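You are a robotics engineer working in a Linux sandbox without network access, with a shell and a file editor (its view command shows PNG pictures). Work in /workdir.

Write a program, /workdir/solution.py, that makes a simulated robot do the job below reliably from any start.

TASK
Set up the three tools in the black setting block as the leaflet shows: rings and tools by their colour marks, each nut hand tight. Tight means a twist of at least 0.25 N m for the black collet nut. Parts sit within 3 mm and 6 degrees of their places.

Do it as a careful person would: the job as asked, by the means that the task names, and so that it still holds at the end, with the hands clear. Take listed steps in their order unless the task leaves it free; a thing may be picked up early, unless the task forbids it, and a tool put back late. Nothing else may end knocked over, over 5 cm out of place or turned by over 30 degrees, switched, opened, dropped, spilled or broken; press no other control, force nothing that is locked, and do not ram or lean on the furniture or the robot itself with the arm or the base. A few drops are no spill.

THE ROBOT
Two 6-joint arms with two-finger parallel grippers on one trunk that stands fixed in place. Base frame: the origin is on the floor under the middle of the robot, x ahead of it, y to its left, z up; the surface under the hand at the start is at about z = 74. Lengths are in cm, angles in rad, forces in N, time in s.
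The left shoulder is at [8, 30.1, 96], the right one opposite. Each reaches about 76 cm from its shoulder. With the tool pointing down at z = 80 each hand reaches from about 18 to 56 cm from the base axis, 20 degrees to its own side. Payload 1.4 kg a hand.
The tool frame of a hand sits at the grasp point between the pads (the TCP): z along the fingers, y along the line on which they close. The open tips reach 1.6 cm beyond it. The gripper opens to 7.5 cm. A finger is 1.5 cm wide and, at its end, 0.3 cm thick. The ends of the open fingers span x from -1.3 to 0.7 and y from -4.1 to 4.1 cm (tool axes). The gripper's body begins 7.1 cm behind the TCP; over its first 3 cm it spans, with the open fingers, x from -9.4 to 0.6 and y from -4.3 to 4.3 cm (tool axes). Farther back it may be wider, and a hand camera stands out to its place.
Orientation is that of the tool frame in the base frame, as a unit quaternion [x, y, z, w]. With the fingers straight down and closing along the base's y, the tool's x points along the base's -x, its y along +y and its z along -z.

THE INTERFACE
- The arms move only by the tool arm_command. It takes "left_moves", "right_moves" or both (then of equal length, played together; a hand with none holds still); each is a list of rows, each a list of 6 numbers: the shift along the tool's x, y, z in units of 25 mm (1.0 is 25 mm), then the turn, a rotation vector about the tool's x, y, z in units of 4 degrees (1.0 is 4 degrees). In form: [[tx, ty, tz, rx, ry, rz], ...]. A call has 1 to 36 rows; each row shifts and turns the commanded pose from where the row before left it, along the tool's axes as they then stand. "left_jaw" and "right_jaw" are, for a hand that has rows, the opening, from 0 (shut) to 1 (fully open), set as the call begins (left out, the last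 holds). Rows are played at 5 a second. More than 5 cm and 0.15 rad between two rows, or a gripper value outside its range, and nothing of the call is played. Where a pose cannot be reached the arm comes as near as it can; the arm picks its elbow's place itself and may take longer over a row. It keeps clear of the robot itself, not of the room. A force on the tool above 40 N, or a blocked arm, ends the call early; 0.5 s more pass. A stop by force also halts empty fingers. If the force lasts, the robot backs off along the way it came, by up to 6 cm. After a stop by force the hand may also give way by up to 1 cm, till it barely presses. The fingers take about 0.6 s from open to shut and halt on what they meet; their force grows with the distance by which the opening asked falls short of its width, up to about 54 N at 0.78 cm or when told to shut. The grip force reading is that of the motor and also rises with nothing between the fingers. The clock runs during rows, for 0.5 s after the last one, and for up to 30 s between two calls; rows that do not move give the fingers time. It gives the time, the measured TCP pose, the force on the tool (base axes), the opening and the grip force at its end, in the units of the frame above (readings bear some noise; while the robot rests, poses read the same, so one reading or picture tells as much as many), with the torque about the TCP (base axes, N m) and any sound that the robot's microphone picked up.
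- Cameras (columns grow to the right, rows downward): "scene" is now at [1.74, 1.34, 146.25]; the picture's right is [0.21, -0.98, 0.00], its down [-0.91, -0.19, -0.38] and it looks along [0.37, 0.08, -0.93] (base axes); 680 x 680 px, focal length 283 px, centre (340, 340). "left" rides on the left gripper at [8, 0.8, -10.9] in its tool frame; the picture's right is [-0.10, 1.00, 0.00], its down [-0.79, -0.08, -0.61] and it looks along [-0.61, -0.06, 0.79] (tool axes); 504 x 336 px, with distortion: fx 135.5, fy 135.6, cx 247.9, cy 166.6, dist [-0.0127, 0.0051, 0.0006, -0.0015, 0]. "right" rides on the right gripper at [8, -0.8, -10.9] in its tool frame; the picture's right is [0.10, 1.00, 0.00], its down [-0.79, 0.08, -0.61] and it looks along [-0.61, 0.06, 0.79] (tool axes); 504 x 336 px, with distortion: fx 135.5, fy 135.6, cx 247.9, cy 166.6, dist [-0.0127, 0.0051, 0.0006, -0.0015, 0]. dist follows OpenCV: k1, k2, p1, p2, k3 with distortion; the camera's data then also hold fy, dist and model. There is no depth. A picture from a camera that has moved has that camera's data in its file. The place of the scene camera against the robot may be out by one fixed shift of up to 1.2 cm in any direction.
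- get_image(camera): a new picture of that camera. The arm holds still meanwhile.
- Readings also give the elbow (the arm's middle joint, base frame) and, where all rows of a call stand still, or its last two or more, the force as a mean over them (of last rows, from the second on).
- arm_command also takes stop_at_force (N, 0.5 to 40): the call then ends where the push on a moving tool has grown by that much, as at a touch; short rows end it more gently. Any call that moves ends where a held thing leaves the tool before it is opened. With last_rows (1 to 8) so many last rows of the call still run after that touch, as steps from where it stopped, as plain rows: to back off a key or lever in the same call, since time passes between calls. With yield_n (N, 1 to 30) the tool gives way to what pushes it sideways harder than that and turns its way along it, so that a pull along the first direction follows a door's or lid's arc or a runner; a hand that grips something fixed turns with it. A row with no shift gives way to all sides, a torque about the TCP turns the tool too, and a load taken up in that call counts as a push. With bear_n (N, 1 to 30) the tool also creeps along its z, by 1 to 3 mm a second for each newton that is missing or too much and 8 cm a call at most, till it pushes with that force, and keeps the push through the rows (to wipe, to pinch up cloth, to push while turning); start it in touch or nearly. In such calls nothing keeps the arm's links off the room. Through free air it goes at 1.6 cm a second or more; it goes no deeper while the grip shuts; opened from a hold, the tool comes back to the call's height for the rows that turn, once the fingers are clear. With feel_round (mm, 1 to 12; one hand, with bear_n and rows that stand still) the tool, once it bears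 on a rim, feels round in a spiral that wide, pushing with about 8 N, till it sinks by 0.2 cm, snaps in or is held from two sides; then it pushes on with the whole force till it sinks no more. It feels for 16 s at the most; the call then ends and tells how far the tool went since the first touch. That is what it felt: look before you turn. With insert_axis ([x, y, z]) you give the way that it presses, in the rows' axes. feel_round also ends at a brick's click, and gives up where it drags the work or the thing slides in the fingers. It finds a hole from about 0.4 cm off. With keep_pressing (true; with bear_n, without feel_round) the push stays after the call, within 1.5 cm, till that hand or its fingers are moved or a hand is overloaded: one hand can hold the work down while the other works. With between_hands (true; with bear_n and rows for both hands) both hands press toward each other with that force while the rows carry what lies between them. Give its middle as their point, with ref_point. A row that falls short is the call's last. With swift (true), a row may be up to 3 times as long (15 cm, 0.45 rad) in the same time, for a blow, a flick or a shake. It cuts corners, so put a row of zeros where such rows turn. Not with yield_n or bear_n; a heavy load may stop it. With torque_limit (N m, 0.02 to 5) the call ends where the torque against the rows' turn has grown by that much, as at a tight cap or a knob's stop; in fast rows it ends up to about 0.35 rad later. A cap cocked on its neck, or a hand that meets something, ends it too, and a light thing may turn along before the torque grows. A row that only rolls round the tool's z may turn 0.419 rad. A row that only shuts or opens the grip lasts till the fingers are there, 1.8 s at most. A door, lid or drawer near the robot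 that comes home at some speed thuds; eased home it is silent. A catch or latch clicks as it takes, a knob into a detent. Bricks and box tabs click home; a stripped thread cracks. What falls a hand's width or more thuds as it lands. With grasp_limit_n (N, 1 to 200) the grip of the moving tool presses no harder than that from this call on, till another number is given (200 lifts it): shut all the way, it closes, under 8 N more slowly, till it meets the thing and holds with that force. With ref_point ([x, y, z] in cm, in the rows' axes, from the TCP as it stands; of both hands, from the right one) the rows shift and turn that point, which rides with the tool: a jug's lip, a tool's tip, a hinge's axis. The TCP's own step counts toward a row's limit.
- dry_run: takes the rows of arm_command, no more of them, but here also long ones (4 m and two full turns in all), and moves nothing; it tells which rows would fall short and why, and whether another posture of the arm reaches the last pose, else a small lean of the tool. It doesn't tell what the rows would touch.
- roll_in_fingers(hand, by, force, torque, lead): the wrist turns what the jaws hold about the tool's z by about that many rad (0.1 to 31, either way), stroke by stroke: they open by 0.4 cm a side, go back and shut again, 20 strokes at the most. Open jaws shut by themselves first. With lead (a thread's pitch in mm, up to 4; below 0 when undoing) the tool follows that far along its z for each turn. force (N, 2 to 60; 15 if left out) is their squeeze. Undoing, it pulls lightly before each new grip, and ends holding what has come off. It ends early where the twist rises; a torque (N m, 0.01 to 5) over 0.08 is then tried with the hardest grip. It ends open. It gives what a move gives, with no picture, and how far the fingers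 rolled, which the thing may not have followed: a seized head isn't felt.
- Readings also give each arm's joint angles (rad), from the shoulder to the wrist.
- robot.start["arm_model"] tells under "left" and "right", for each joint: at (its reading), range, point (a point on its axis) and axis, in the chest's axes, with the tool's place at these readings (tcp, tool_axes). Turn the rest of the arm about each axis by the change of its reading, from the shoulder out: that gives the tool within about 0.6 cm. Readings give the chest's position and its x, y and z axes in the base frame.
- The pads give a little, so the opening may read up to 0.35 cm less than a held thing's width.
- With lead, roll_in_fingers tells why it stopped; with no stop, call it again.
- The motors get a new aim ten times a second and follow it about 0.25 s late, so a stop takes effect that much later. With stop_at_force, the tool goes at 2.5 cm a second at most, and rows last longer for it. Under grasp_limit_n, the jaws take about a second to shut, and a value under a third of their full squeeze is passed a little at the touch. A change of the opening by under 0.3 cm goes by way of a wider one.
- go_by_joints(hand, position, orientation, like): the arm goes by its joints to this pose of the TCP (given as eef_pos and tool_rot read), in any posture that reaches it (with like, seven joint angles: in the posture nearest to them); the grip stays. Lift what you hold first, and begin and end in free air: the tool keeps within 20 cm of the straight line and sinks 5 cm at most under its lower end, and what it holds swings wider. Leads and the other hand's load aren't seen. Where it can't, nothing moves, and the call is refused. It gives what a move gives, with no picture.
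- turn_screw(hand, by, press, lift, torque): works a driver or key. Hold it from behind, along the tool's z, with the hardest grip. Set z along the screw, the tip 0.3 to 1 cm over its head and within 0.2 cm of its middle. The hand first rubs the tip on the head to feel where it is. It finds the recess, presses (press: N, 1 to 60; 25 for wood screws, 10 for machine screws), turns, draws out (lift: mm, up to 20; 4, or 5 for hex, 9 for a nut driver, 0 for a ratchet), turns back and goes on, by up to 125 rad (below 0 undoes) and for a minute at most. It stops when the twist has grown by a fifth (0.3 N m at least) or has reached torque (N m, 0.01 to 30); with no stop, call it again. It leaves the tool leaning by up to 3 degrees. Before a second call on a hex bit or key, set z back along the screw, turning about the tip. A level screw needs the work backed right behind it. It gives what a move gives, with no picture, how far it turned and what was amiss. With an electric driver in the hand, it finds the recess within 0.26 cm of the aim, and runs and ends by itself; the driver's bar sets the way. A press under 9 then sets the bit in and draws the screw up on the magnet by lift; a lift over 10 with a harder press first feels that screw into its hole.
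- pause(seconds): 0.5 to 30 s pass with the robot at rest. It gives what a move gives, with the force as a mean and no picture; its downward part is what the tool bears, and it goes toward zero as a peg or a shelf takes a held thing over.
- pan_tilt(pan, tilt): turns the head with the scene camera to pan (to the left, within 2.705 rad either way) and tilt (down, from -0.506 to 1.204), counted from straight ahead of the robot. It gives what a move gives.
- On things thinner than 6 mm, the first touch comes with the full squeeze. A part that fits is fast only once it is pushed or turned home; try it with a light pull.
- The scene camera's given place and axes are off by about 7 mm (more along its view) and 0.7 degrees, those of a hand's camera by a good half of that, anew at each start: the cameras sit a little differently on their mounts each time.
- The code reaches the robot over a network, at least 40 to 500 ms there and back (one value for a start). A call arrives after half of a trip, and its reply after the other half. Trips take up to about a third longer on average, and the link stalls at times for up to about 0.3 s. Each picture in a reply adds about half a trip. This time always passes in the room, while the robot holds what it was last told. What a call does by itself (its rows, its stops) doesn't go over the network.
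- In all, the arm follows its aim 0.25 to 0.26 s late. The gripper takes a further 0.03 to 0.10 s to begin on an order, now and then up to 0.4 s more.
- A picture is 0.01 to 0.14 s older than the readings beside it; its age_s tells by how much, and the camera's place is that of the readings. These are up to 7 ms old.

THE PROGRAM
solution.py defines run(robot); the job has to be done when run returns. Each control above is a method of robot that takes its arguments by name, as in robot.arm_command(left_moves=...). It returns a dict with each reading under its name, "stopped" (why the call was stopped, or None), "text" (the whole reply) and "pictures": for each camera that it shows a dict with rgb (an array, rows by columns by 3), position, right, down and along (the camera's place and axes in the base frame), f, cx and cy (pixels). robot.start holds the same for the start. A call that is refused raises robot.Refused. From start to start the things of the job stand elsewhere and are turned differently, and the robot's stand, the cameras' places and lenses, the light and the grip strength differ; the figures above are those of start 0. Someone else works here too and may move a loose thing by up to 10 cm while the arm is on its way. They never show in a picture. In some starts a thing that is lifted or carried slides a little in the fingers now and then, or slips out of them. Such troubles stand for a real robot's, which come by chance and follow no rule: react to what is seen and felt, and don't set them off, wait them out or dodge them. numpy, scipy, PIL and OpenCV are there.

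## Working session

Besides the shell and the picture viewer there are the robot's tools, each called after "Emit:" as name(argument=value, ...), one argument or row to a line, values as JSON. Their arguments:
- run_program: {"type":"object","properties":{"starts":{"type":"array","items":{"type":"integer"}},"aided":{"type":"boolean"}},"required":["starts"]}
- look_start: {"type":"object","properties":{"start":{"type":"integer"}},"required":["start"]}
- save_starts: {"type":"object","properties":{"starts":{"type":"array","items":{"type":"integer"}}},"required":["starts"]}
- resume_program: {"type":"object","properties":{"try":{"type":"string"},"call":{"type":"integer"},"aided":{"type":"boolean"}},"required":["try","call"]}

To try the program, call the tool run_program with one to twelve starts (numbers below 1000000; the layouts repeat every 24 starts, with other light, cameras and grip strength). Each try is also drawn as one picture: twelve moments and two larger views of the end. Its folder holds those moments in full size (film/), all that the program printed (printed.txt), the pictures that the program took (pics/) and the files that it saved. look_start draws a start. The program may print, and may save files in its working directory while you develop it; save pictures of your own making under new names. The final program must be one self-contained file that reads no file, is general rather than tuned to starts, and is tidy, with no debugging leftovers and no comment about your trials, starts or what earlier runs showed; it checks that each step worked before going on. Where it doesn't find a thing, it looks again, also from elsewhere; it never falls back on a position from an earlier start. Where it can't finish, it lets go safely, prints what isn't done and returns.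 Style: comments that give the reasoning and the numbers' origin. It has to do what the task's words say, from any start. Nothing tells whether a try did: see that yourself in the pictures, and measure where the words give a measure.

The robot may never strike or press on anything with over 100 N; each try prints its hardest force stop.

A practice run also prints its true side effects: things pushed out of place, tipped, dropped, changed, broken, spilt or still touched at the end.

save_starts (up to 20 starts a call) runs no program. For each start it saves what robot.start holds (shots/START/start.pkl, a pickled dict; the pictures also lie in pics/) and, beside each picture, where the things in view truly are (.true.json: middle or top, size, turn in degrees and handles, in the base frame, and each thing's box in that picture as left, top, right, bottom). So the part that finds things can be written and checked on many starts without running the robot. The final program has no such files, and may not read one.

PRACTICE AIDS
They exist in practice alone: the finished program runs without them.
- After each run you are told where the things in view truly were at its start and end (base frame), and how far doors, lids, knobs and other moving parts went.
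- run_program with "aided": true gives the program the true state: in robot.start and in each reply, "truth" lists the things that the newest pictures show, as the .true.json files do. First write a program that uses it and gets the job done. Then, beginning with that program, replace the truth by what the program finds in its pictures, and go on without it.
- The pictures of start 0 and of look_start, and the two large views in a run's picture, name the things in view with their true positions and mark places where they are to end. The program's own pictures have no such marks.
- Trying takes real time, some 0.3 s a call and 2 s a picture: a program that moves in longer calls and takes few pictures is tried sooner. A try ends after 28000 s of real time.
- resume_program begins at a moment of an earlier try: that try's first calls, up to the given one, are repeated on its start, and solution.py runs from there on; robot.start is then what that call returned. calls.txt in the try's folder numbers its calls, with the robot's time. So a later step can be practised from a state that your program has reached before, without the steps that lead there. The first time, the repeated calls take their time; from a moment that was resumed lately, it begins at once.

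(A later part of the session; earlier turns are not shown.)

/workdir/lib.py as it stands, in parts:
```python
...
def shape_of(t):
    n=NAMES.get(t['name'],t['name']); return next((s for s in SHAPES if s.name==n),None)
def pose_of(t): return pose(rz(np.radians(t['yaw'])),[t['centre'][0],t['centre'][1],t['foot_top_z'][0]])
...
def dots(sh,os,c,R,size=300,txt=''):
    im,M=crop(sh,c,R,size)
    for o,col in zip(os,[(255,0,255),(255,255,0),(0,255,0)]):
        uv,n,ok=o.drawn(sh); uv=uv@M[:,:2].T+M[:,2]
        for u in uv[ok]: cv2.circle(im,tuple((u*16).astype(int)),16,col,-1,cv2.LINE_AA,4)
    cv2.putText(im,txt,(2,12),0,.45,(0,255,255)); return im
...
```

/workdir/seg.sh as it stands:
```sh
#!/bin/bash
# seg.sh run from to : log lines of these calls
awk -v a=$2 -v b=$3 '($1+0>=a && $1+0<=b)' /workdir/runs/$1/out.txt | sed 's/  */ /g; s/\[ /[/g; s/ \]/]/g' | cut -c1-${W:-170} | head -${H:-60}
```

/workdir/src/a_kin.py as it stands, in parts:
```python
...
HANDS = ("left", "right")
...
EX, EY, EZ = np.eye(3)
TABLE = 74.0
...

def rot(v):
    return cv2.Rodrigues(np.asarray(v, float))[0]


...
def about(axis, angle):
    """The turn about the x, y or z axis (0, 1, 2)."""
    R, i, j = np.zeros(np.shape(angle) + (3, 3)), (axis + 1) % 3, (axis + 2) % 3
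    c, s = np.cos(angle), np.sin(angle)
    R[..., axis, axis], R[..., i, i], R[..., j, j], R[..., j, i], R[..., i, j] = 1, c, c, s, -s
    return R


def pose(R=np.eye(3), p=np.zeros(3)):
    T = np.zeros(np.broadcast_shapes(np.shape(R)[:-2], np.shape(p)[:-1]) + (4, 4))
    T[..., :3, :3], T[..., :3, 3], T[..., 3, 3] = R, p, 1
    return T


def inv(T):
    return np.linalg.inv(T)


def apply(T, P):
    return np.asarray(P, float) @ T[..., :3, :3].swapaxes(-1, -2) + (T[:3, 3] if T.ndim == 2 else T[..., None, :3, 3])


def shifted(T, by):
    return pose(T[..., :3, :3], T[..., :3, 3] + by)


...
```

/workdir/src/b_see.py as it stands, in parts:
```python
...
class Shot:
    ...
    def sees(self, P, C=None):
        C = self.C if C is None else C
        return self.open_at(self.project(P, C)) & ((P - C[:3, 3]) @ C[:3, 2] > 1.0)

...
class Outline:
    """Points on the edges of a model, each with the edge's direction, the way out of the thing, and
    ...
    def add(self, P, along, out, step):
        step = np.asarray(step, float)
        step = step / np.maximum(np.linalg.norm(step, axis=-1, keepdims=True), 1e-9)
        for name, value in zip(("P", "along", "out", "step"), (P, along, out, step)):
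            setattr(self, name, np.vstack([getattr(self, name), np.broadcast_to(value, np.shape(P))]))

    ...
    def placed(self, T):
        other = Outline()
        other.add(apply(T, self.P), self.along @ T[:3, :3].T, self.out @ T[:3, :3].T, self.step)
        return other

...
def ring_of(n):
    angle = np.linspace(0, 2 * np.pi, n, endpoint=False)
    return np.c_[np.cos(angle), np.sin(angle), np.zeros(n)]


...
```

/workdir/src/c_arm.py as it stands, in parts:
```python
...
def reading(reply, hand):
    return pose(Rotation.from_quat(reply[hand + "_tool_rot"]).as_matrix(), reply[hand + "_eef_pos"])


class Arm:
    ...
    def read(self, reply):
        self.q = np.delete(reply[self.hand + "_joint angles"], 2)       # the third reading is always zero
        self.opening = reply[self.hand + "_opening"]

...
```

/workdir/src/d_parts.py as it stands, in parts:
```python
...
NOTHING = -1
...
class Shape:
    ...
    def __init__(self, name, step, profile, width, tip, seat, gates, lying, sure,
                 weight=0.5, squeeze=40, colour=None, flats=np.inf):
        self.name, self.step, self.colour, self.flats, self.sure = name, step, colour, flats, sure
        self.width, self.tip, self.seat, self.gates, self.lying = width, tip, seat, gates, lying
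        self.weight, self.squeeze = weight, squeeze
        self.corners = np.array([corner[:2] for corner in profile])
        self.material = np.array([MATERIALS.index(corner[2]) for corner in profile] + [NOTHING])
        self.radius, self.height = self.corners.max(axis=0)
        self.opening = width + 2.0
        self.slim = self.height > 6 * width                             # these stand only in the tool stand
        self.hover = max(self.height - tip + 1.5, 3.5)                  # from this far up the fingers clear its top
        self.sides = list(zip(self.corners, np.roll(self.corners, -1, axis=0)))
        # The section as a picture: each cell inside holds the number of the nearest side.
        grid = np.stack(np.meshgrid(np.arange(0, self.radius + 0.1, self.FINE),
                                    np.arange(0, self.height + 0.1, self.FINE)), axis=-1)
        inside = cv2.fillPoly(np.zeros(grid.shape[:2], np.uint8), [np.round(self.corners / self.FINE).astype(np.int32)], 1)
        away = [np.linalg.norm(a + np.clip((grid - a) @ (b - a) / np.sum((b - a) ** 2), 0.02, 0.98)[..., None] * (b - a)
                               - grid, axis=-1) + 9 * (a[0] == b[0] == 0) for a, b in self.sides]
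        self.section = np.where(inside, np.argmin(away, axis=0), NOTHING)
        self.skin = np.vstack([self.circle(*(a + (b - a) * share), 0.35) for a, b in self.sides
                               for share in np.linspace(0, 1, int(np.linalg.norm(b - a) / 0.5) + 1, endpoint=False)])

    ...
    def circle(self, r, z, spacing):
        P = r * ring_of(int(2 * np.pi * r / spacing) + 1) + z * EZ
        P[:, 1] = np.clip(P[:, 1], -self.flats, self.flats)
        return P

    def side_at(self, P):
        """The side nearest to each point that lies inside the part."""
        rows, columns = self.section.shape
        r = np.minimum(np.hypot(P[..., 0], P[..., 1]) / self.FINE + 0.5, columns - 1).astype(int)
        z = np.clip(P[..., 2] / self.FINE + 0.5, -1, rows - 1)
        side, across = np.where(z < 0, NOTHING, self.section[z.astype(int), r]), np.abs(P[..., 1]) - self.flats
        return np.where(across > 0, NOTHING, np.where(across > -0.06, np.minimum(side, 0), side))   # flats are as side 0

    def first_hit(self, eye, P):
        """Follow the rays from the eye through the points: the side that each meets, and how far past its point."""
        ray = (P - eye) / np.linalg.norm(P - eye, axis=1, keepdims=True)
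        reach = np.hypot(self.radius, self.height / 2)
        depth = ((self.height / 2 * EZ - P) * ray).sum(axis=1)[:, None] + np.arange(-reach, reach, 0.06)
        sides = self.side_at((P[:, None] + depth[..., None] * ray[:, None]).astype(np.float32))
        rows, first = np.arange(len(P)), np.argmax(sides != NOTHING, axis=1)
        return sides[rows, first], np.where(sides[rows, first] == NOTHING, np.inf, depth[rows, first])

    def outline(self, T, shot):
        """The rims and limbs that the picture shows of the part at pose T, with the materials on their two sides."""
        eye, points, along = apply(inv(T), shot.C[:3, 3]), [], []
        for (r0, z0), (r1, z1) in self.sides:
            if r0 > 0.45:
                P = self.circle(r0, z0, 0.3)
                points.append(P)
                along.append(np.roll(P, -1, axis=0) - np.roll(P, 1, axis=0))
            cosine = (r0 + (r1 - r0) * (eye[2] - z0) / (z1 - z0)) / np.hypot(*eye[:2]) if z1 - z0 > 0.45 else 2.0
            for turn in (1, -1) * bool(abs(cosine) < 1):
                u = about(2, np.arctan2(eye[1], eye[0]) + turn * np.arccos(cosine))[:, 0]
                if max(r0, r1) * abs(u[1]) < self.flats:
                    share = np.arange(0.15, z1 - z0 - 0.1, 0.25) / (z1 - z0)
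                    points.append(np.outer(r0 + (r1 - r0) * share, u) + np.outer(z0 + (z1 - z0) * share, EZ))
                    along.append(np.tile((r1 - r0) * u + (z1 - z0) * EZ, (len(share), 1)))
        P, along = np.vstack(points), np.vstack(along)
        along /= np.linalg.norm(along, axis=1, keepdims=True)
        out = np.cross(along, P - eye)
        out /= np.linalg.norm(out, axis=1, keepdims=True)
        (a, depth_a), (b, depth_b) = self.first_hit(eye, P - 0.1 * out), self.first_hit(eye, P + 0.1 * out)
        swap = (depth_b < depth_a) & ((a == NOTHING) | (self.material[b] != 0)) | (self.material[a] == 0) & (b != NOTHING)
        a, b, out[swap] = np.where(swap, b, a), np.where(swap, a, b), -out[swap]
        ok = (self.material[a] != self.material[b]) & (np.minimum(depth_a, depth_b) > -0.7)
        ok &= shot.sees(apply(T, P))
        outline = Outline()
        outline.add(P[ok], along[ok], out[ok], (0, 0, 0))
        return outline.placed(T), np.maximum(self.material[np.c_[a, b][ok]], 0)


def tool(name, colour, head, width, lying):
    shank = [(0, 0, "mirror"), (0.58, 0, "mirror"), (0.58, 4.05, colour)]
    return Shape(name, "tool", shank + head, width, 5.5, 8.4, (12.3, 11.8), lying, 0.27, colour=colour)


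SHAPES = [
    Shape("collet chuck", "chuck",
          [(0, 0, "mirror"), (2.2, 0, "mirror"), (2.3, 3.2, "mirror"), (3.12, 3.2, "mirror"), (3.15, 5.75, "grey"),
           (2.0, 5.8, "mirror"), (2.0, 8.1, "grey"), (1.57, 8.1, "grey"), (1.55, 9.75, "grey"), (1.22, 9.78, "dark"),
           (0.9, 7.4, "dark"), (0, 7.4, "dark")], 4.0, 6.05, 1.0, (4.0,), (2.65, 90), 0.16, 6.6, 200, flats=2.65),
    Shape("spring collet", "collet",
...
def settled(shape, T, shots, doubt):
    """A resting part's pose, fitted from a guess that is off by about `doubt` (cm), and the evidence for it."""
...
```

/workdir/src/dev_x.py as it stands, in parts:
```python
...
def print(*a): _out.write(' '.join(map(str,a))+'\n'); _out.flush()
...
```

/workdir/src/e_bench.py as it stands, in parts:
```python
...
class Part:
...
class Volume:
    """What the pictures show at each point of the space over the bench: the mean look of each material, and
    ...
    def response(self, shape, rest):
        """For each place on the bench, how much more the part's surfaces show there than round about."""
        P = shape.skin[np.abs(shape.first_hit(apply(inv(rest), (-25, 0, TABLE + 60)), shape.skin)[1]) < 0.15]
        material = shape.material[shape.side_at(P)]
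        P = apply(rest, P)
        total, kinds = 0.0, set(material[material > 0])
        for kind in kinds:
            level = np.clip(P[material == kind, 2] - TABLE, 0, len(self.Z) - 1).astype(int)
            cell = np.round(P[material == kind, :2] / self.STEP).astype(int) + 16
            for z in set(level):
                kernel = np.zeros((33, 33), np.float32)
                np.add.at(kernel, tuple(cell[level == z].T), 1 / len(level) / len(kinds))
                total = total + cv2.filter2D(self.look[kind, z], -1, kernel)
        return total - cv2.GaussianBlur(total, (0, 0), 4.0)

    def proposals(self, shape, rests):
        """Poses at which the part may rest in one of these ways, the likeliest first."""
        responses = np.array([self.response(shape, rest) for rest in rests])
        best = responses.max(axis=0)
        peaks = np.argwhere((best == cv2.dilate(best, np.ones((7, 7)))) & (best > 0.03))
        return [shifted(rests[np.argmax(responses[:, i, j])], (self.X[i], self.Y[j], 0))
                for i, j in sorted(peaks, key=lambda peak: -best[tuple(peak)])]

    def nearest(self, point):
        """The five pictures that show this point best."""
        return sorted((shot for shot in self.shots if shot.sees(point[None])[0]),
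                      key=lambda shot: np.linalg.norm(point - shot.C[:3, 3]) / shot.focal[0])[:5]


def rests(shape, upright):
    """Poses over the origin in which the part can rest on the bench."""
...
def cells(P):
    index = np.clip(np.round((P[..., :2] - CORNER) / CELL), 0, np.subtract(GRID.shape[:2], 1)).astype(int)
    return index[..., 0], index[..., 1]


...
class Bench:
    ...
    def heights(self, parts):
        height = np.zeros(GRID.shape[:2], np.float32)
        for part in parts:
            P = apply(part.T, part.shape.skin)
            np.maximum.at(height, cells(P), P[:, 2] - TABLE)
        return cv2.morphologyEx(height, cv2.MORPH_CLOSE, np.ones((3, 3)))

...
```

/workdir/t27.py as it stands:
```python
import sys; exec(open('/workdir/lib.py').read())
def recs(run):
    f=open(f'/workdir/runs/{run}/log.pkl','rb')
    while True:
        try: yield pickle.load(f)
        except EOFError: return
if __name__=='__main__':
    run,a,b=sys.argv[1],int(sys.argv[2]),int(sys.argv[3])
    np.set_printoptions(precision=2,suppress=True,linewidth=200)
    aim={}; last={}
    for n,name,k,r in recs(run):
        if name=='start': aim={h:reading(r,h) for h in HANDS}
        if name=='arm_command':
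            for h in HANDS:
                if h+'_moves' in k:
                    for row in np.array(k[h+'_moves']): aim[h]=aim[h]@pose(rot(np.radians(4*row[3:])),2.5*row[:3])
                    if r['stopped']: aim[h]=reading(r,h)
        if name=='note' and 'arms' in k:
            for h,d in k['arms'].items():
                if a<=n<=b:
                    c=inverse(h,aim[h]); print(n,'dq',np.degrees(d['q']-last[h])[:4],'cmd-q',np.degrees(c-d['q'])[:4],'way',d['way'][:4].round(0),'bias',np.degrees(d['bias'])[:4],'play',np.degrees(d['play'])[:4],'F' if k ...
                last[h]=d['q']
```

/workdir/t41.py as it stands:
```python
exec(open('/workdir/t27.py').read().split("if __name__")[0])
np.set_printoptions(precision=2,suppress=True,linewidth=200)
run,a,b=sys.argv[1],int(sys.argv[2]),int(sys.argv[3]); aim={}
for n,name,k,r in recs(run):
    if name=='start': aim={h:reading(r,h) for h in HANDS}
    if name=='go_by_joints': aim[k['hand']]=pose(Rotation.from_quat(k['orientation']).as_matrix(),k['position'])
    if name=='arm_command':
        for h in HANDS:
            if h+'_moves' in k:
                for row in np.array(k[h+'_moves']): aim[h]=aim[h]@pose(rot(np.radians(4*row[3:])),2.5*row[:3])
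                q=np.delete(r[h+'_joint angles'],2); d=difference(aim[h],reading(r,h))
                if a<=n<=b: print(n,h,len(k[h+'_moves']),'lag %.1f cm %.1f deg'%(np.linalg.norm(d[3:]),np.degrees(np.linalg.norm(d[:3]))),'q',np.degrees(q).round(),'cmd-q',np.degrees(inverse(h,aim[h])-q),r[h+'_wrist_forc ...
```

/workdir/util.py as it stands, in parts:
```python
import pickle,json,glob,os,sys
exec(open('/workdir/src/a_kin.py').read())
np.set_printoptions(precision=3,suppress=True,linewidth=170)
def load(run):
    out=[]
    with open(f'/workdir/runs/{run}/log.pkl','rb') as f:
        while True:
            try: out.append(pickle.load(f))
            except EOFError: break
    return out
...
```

```bash
cd /workdir; H=30 W=200 ./seg.sh 025_start100 68 89 | cut -c1-150; python3 t41.py 025_start100 83 89; cat > t42.py <<'E'
exec(open('/workdir/t27.py').read().split("if __name__")[0])
np.set_printoptions(precision=1,suppress=True,linewidth=200)
run,a,b=sys.argv[1],int(sys.argv[2]),int(sys.argv[3]); aim={}
for n,name,k,r in recs(run):
    if name=='start': aim={h:reading(r,h) for h in HANDS}
    if name=='go_by_joints': aim[k['hand']]=pose(Rotation.from_quat(k['orientation']).as_matrix(),k['position'])
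    if name=='arm_command':
        for h in HANDS:
            if h+'_moves' in k:
                P=[]
                for row in np.array(k[h+'_moves']): aim[h]=aim[h]@pose(rot(np.radians(4*row[3:])),2.5*row[:3]); P.append(aim[h][:3,3])
                if a<=n<=b: print(n,h,len(P),*P[::max(len(P)//6,1)],P[-1],'->',r[h+'_eef_pos'],[(t['centre'],t['tilt']) for t in r['truth'] if 'chuck' in t['name']][:1])
E
python3 t42.py 025_start100 83 89
```

```text
 68 136.3 DROPPED spring collet [([42.2, -32.3, 75.7], 0), ([55.1, -26.7, 75.7], 180), ([31.9, -2.7, 75.1], 82)]
 68 136.3 FETCH collet nut [37.12 -10.79 74.] left lean 25 head -60 cost 0.0 -> [37.12 -10.79]
 71 142.0 seen score 0.90 moved [0.01 -0.1 0.] true-est [-0.02 0.08 0.05] tilt 0/0
 72 143.7 at grasp [0.04 -0.12 0.22]
 73 145.7 crept 1 [0.08 -0.1 0.09]
 75 150.4 lifted op 4.09 true-est [-0.15 0.02 -0.01] tilt 1/1
 77 155.2 DROPPED collet nut [([39.0, -4.1, 75.2], 0), ([37.7, -11.1, 75.2], 0), ([36.2, -20.1, 75.2], 0)]
 77 155.2 FETCH collet nut [37.77 -3.21 74.] left lean 25 head -50 cost 0.0 -> [37.77 -3.21]
 80 160.8 seen score 0.90 moved [0.05 -0.06 0.] true-est [-0.12 0.08 0.05] tilt 0/0
 81 162.6 at grasp [-0.12 0.11 -0.12]
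 83 167.1 lifted op 4.09 true-est [-0.15 0.14 -0.03] tilt 0/0
 85 172.1 DROPPED collet nut [([39.2, -3.2, 75.2], 0), ([37.7, -11.1, 75.2], 0), ([36.2, -20.1, 75.2], 0)]
 85 172.1 FETCH green ring [32.46 32.92 74.] left lean 0 head 10 cost 0.6 -> [32.46 32.92]
 89 179.2 WITHDRAW stops so far: 1, the hardest at 41 N [('bare collet chuck', [36.5, 26.2, 79.2], 13), ('spring collet', [55.1, -26.7, 75.7], 180), (
83 left 6 lag 1.9 cm 2.3 deg q [47. 39. 96. 18. 90. -1.] cmd-q [ 0.28 -1.71 -0.54  0.07  0.52  0.35] [0.5, 0.0, -3.2] 
84 left 7 lag 0.6 cm 1.1 deg q [ 42.  28. 108.  17.  88.  -6.] cmd-q [-0.28 -1.19  0.58 -0.22 -0.61 -0.68] [2.7, -2.2, -0.4] 
85 left 11 lag 1.0 cm 1.4 deg q [41.  8. 92. 53. 88. -6.] cmd-q [-0.06 -1.17 -0.53  0.43 -0.44 -0.48] [-1.3, 1.7, -2.9] 
86 left 19 lag 4.9 cm 7.5 deg q [ -5.  18. 119.  36.  88.   8.] cmd-q [-0.05  5.34  4.03 -3.45  4.54 -0.72] [-2.1, 1.1, 26.3] 
87 left 7 lag 8.6 cm 12.2 deg q [ -5.  17. 119.  36.  87.   8.] cmd-q [ 0.02  9.39  7.41 -6.87  6.65 -1.57] [-0.3, 0.3, 5.8] stopped in row 3 (left hand): the force on the too
83 left 6 [38.7 -5.4 79.1] [38.8 -5.4 80. ] [38.8 -5.4 81. ] [38.8 -5.4 81.6] [38.8 -5.4 81.8] [38.8 -5.4 81.9] [38.8 -5.4 81.9] -> [38.41, -4.73, 80.18] [([41.2, 22.7, 78.9], 0)]
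84 left 7 [38.3 -4.3 81. ] [38.4 -3.8 81.3] [38.4 -2.5 81.8] [38.2 -0.8 82.4] [38.1  0.5 82.8] [37.9  1.3 83. ] [37.9  1.5 83.1] [37.9  1.5 83.1] -> [37.87, 1.42, 82.52] [([41.2, 22.7, 78.9], 0)]
85 left 11 [38.2  1.2 83.8] [38.1  1.3 84.7] [38.1  1.3 86.4] [37.9  1.6 88.8] [37.5  2.  91.4] [36.9  2.5 94. ] [36.2  3.2 96.6] [35.3  3.9 98.9] [ 34.7   4.5 100.5] [ 34.3   4.9 101.4] [ 34.2   5.  101.6] [ 34.2   5.  101.6] -> [34.28, 4.95, 100.65] [([41.2, 22.7, 78.9], 0)]
86 left 19 [ 34.2   5.  101.6] [35.6  7.6 98.4] [37.7 14.5 94.1] [37.7 21.8 89.9] [35.6 28.5 86.2] [33.5 32.1 81.6] [33.1 32.3 79. ] [33.1 32.3 79. ] -> [35.94, 31.1, 82.93] [([36.6, 26.3, 79.2], 13)]
87 left 7 [31.3 32.9 77.1] [31.3 32.9 77.1] [31.3 32.8 77. ] [31.1 32.5 76.9] [31.  32.5 76.7] [30.9 32.5 76.6] [30.9 32.5 76.6] [30.9 32.5 76.6] -> [36.06, 30.9, 83.31] [([36.5, 26.2, 79.3], 13)]
```

```bash
cd /workdir; python3 - <<'E'
import re
p='src/d_parts.py'; s=open(p).read()
old=s[s.index("    def outline(self, T, shot):"):s.index("def tool(name, colour")]
new='''    def shown(self, sides, P, eye, up):
        """The material that these sides show at the points P. Steel that has toppled looks grey only
        where it mirrors the room above."""
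        material = self.material[sides]
        if abs(up[2]) > 0.7:
            return material
        normal = self.normals[sides][..., :1] * unit(P * (1, 1, 0)) + self.normals[sides][..., 1:] * EZ
        view = unit(eye - P)
        facing = (normal * view).sum(axis=-1)
        return np.where((material == 0) | (material == 1), 2 * facing * (normal @ up) > view @ up, material)

    def edges(self, eye, up):
        """Points and directions of all rims and limbs, and of the bands of light on toppled steel."""
        for side, ((r0, z0), (r1, z1)) in enumerate(self.sides):
            if r0 > 0.45:
                P = self.circle(r0, z0, 0.3)
                yield P, np.roll(P, -1, axis=0) - np.roll(P, 1, axis=0)
            if z1 - z0 < 0.45:
                continue
            cosine = (r0 + (r1 - r0) * (eye[2] - z0) / (z1 - z0)) / np.hypot(*eye[:2])
            ways = [about(2, np.arctan2(eye[1], eye[0]) + turn * np.arccos(cosine))[:, 0] for turn in (1, -1) if abs(cosine) < 1]
            round_about = ring_of(120)
            looks = self.shown(np.full(120, side), (r0 + r1) / 2 * round_about + (z0 + z1) / 2 * EZ, eye, up)
            for u in ways + list(round_about[looks != np.roll(looks, 1)]):
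                if max(r0, r1) * abs(u[1]) < self.flats:
                    share = np.arange(0.15, z1 - z0 - 0.1, 0.25) / (z1 - z0)
                    yield (np.outer(r0 + (r1 - r0) * share, u) + np.outer(z0 + (z1 - z0) * share, EZ),
                           np.tile((r1 - r0) * u + (z1 - z0) * EZ, (len(share), 1)))

    def outline(self, T, shot):
        """The edges that the picture shows of the part at pose T, with the materials on their two sides."""
        eye, up = apply(inv(T), shot.C[:3, 3]), T[2, :3]
        P, along = map(np.vstack, zip(*self.edges(eye, up)))
        out = unit(np.cross(along, P - eye))
        (a, depth_a), (b, depth_b) = self.first_hit(eye, up, P - 0.1 * out), self.first_hit(eye, up, P + 0.1 * out)
        swap = (depth_b < depth_a) & ((a == NOTHING) | (b != 0)) | (a == 0) & (b != NOTHING)
        a, b, out[swap] = np.where(swap, b, a), np.where(swap, a, b), -out[swap]
        ok = (a != b) & (np.minimum(depth_a, depth_b) > -0.7) & shot.sees(apply(T, P))
        outline = Outline()
        outline.add(P[ok], unit(along[ok]), out[ok], (0, 0, 0))
        return outline.placed(T), np.maximum(np.c_[a, b][ok], 0)


'''
s=s.replace(old,new)
old=s[s.index("    def first_hit(self, eye, P):"):s.index("    def shown(self")]
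new='''    def first_hit(self, eye, up, P):
        """Follow the rays from the eye through the points: the material that each meets, and how far past its point."""
        ray, reach = unit(P - eye), np.hypot(self.radius, self.height / 2)
        depth = ((self.height / 2 * EZ - P) * ray).sum(axis=1)[:, None] + np.arange(-reach, reach, 0.06)
        sides = self.side_at((P[:, None] + depth[..., None] * ray[:, None]).astype(np.float32))
        rows, first = np.arange(len(P)), np.argmax(sides != NOTHING, axis=1)
        side, depth = sides[rows, first], depth[rows, first]
        return self.shown(side, P + depth[:, None] * ray, eye, up), np.where(side == NOTHING, np.inf, depth)

'''
s=s.replace(old,new)
s=s.replace('''        # The section as a picture''','''        self.normals = unit(np.array([(b[1] - a[1], a[0] - b[0]) for a, b in self.sides]))
        # The section as a picture''')
open(p,'w').write(s)
p='src/a_kin.py'; s=open(p).read()
s=s.replace('''def rot(v):''','''def unit(v):
    return v / np.maximum(np.linalg.norm(v, axis=-1, keepdims=True), 1e-9)


def rot(v):''',1)
open(p,'w').write(s)
p='src/e_bench.py'; s=open(p).read()
s=s.replace('''        P = shape.skin[np.abs(shape.first_hit(apply(inv(rest), (-25, 0, TABLE + 60)), shape.skin)[1]) < 0.15]
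        material = shape.material[shape.side_at(P)]
        P = apply(rest, P)
''','''        material, depth = shape.first_hit(apply(inv(rest), (-25, 0, TABLE + 60)), rest[2, :3], shape.skin)
        P, material = apply(rest, shape.skin[abs(depth) < 0.15]), material[abs(depth) < 0.15]
''')
open(p,'w').write(s)
E
head -12 util.py | cut -c1-160; cat > t43.py <<'E'
# collect surveys with toppled parts -> tmp/top.pkl
exec(open('lib.py').read())
out=[]
for run,ranges in (('025_start98',[(112,131),(132,152)]),('025_start100',[(104,123),(124,144)]),('025_start102',[(121,140),(141,161)]),('025_start105',[(109,128),(129,149)]),('023_start77',[(36,55)]),('023_start79',[(34,53)])):
    L=looks(run)
    import gzip
    d=pickle.load(gzip.open(sorted(glob.glob(f'runs/{run}/ck_*.pkl'))[0]))
    for a,b in ranges:
        S=[s for s in L if a<=s.n<=b][-12:]; tr={}
        for s in S:
            for t in s.truth:
                if shape_of(t): tr[(t['name'],tuple(np.round(t['centre'])))]=t
            s.image=s.image.astype('f2')
        out.append((run,S,list(tr.values()),d['origin'],d['fixed'],S[0].off)); print(run,len(S),len(tr))
pickle.dump(out,open('tmp/top.pkl','wb'))
print([t for t in out[0][2] if t['tilt']>50])
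E
python3 t43.py
```

```text
import pickle,json,glob,os,sys
exec(open('/workdir/src/a_kin.py').read())
np.set_printoptions(precision=3,suppress=True,linewidth=170)
def load(run):
    out=[]
    with open(f'/workdir/runs/{run}/log.pkl','rb') as f:
        while True:
            try: out.append(pickle.load(f))
            except EOFError: break
    return out
def Tof(r,h): return pose(Rotation.from_quat(r[h+'_tool_rot']).as_matrix(),r[h+'_eef_pos'])
def qof(r,h): return np.delete(r[h+'_joint angles'],2)
025_start98 12 15
025_start98 12 15
025_start100 12 15
025_start100 12 15
025_start102 12 15
025_start102 12 15
025_start105 12 15
025_start105 12 15
023_start77 12 15
023_start79 12 15
[{'name': 'spring collet', 'centre': [63.3, -51.5, 75.1], 'size': [2.5, 2.5, 3.4], 'yaw': -39.0, 'tilt': 82, 'foot_top_z': [73.6, 76.6]}, {'name': 'bare collet chuck', 'centre': [53.8, 23.8, 77.1], 'size': [6.3, 5.3, 9.8], 'yaw': -88.0, 'tilt': 90, 'foot_top_z': [73.0, 81.2]}, {'name': 'spring collet', 'centre': [38.7, -43.7, 75.1], 'size': [2.5, 2.5, 3.4], 'yaw': 128.0, 'tilt': 82, 'foot_top_z': [73.7, 76.6]}, {'name': 'edge finder', 'centre': [62.4, -33.7, 74.9], 'size': [1.8, 1.8, 11.2], 'yaw': 29.0, 'tilt': 87, 'foot_top_z': [73.4, 76.4]}]
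```

```bash
cd /workdir; cat > t44.py <<'E'
import sys,time
exec(open('lib.py').read())
np.set_printoptions(precision=2,suppress=True,linewidth=200)
D=pickle.load(open('tmp/top.pkl','rb')); ims=[]
for idx in map(int,sys.argv[1:]):
    run,S,tr,origin,fixed,off=D[idx]
    for s in S: s.image=s.image.astype('f4'); s.materials=None; s.softened={}
    V=Volume(S); B=Bench(origin); B.fixed=fixed.astype('f4')
    B.parts=[Part(shape_of(t),shifted(pose_of(t),-off)) for t in tr if t['tilt']<10]
    taken=cv2.dilate(np.maximum(B.fixed,B.heights(B.parts)),np.ones((3,3)))>0
    for shape in SHAPES:
        C=[np.array(t['centre'])-off for t in tr if shape_of(t) is shape and 30<t['tilt']<150 and t['centre'][2]>70]
        if not C: continue
        t0=time.time(); P=[T for T in V.proposals(shape,rests(shape,False)) if not taken[cells(apply(T,shape.height/2*EZ))] and -24.5<apply(T,shape.height/2*EZ)[0]-origin[0]<33][:14]; res=[]
        for k,T in enumerate(P):
            U,sc=settled(shape,T,V.nearest(apply(T,shape.height/2*EZ)),.45); m=apply(U,shape.height/2*EZ)
            res.append((k,sc,min(np.linalg.norm((m-c)[:2]) for c in C),U))
        print(idx,shape.name,len(C),'near:',['#%d %.2f d%.2f'%r[:3] for r in res if r[2]<4],'false %.2f'%max([r[1] for r in res if r[2]>=4]+[0]),'%.0fs'%(time.time()-t0))
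        for c in C:
            r=max([r for r in res if np.linalg.norm(apply(r[3],shape.height/2*EZ)-c)<4],key=lambda r:r[1],default=None); sh=V.nearest(c)[0]
            ims.append(dots(sh,[shape.outline(r[3],sh)[0]] if r else [],c,shape.height*.7+1,240,'%d %.2f'%(idx,r[1] if r else 0)))
    for s in S: s.materials=None; s.image=None
ims+=[ims[0]*0]*(-len(ims)%5); cv2.imwrite('tmp/a%s.png'%sys.argv[1],np.vstack([np.hstack(ims[i:i+5]) for i in range(0,len(ims),5)]))
E
export OMP_NUM_THREADS=1; python3 t44.py 0 2 4 6 8 9 & python3 t44.py 1 3 5 7; wait
```

```text
1 collet chuck 1 near: [] false 0.17 1s
1 spring collet 2 near: ['#1 0.45 d0.34', '#2 0.65 d0.08'] false 0.47 1s
1 edge finder 1 near: ['#0 0.55 d0.12'] false 0.40 1s
3 collet chuck 1 near: [] false 0.24 1s
3 spring collet 1 near: ['#0 0.66 d0.06'] false 0.51 1s
5 collet chuck 1 near: ['#5 0.26 d0.88'] false 0.18 2s
5 spring collet 1 near: ['#0 0.67 d0.19'] false 0.31 0s
5 twist drill 1 near: ['#1 0.55 d0.17'] false 0.31 1s
5 edge finder 1 near: ['#0 0.14 d1.65'] false 0.41 1s
7 collet chuck 2 near: [] false 0.25 1s
7 spring collet 2 near: ['#0 0.51 d0.02', '#1 0.65 d0.06'] false 0.42 1s
7 twist drill 1 near: [] false 0.26 1s
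7 edge finder 1 near: ['#0 0.47 d0.04'] false 0.37 1s
0 collet chuck 1 near: [] false 0.15 1s
0 spring collet 2 near: ['#0 0.43 d0.41', '#1 0.63 d0.19'] false 0.38 1s
0 edge finder 1 near: ['#0 0.53 d0.10'] false 0.40 1s
2 collet chuck 1 near: [] false 0.18 2s
2 spring collet 1 near: ['#0 0.71 d0.05'] false 0.46 1s
4 collet chuck 1 near: ['#0 0.28 d0.97'] false 0.08 2s
4 spring collet 1 near: ['#0 0.60 d0.31'] false 0.37 1s
4 twist drill 1 near: ['#0 0.61 d0.03'] false 0.28 1s
4 edge finder 1 near: ['#0 0.24 d1.26'] false 0.22 1s
6 collet chuck 2 near: ['#13 0.29 d1.26'] false 0.10 2s
6 spring collet 2 near: ['#0 0.59 d0.04', '#2 0.65 d0.06'] false 0.39 1s
6 twist drill 1 near: [] false 0.28 1s
6 edge finder 1 near: ['#0 0.43 d0.06'] false 0.43 1s
8 countersink 1 near: ['#0 0.40 d0.02'] false 0.41 1s
9 collet chuck 1 near: ['#5 0.30 d1.06'] false 0.12 2s
```

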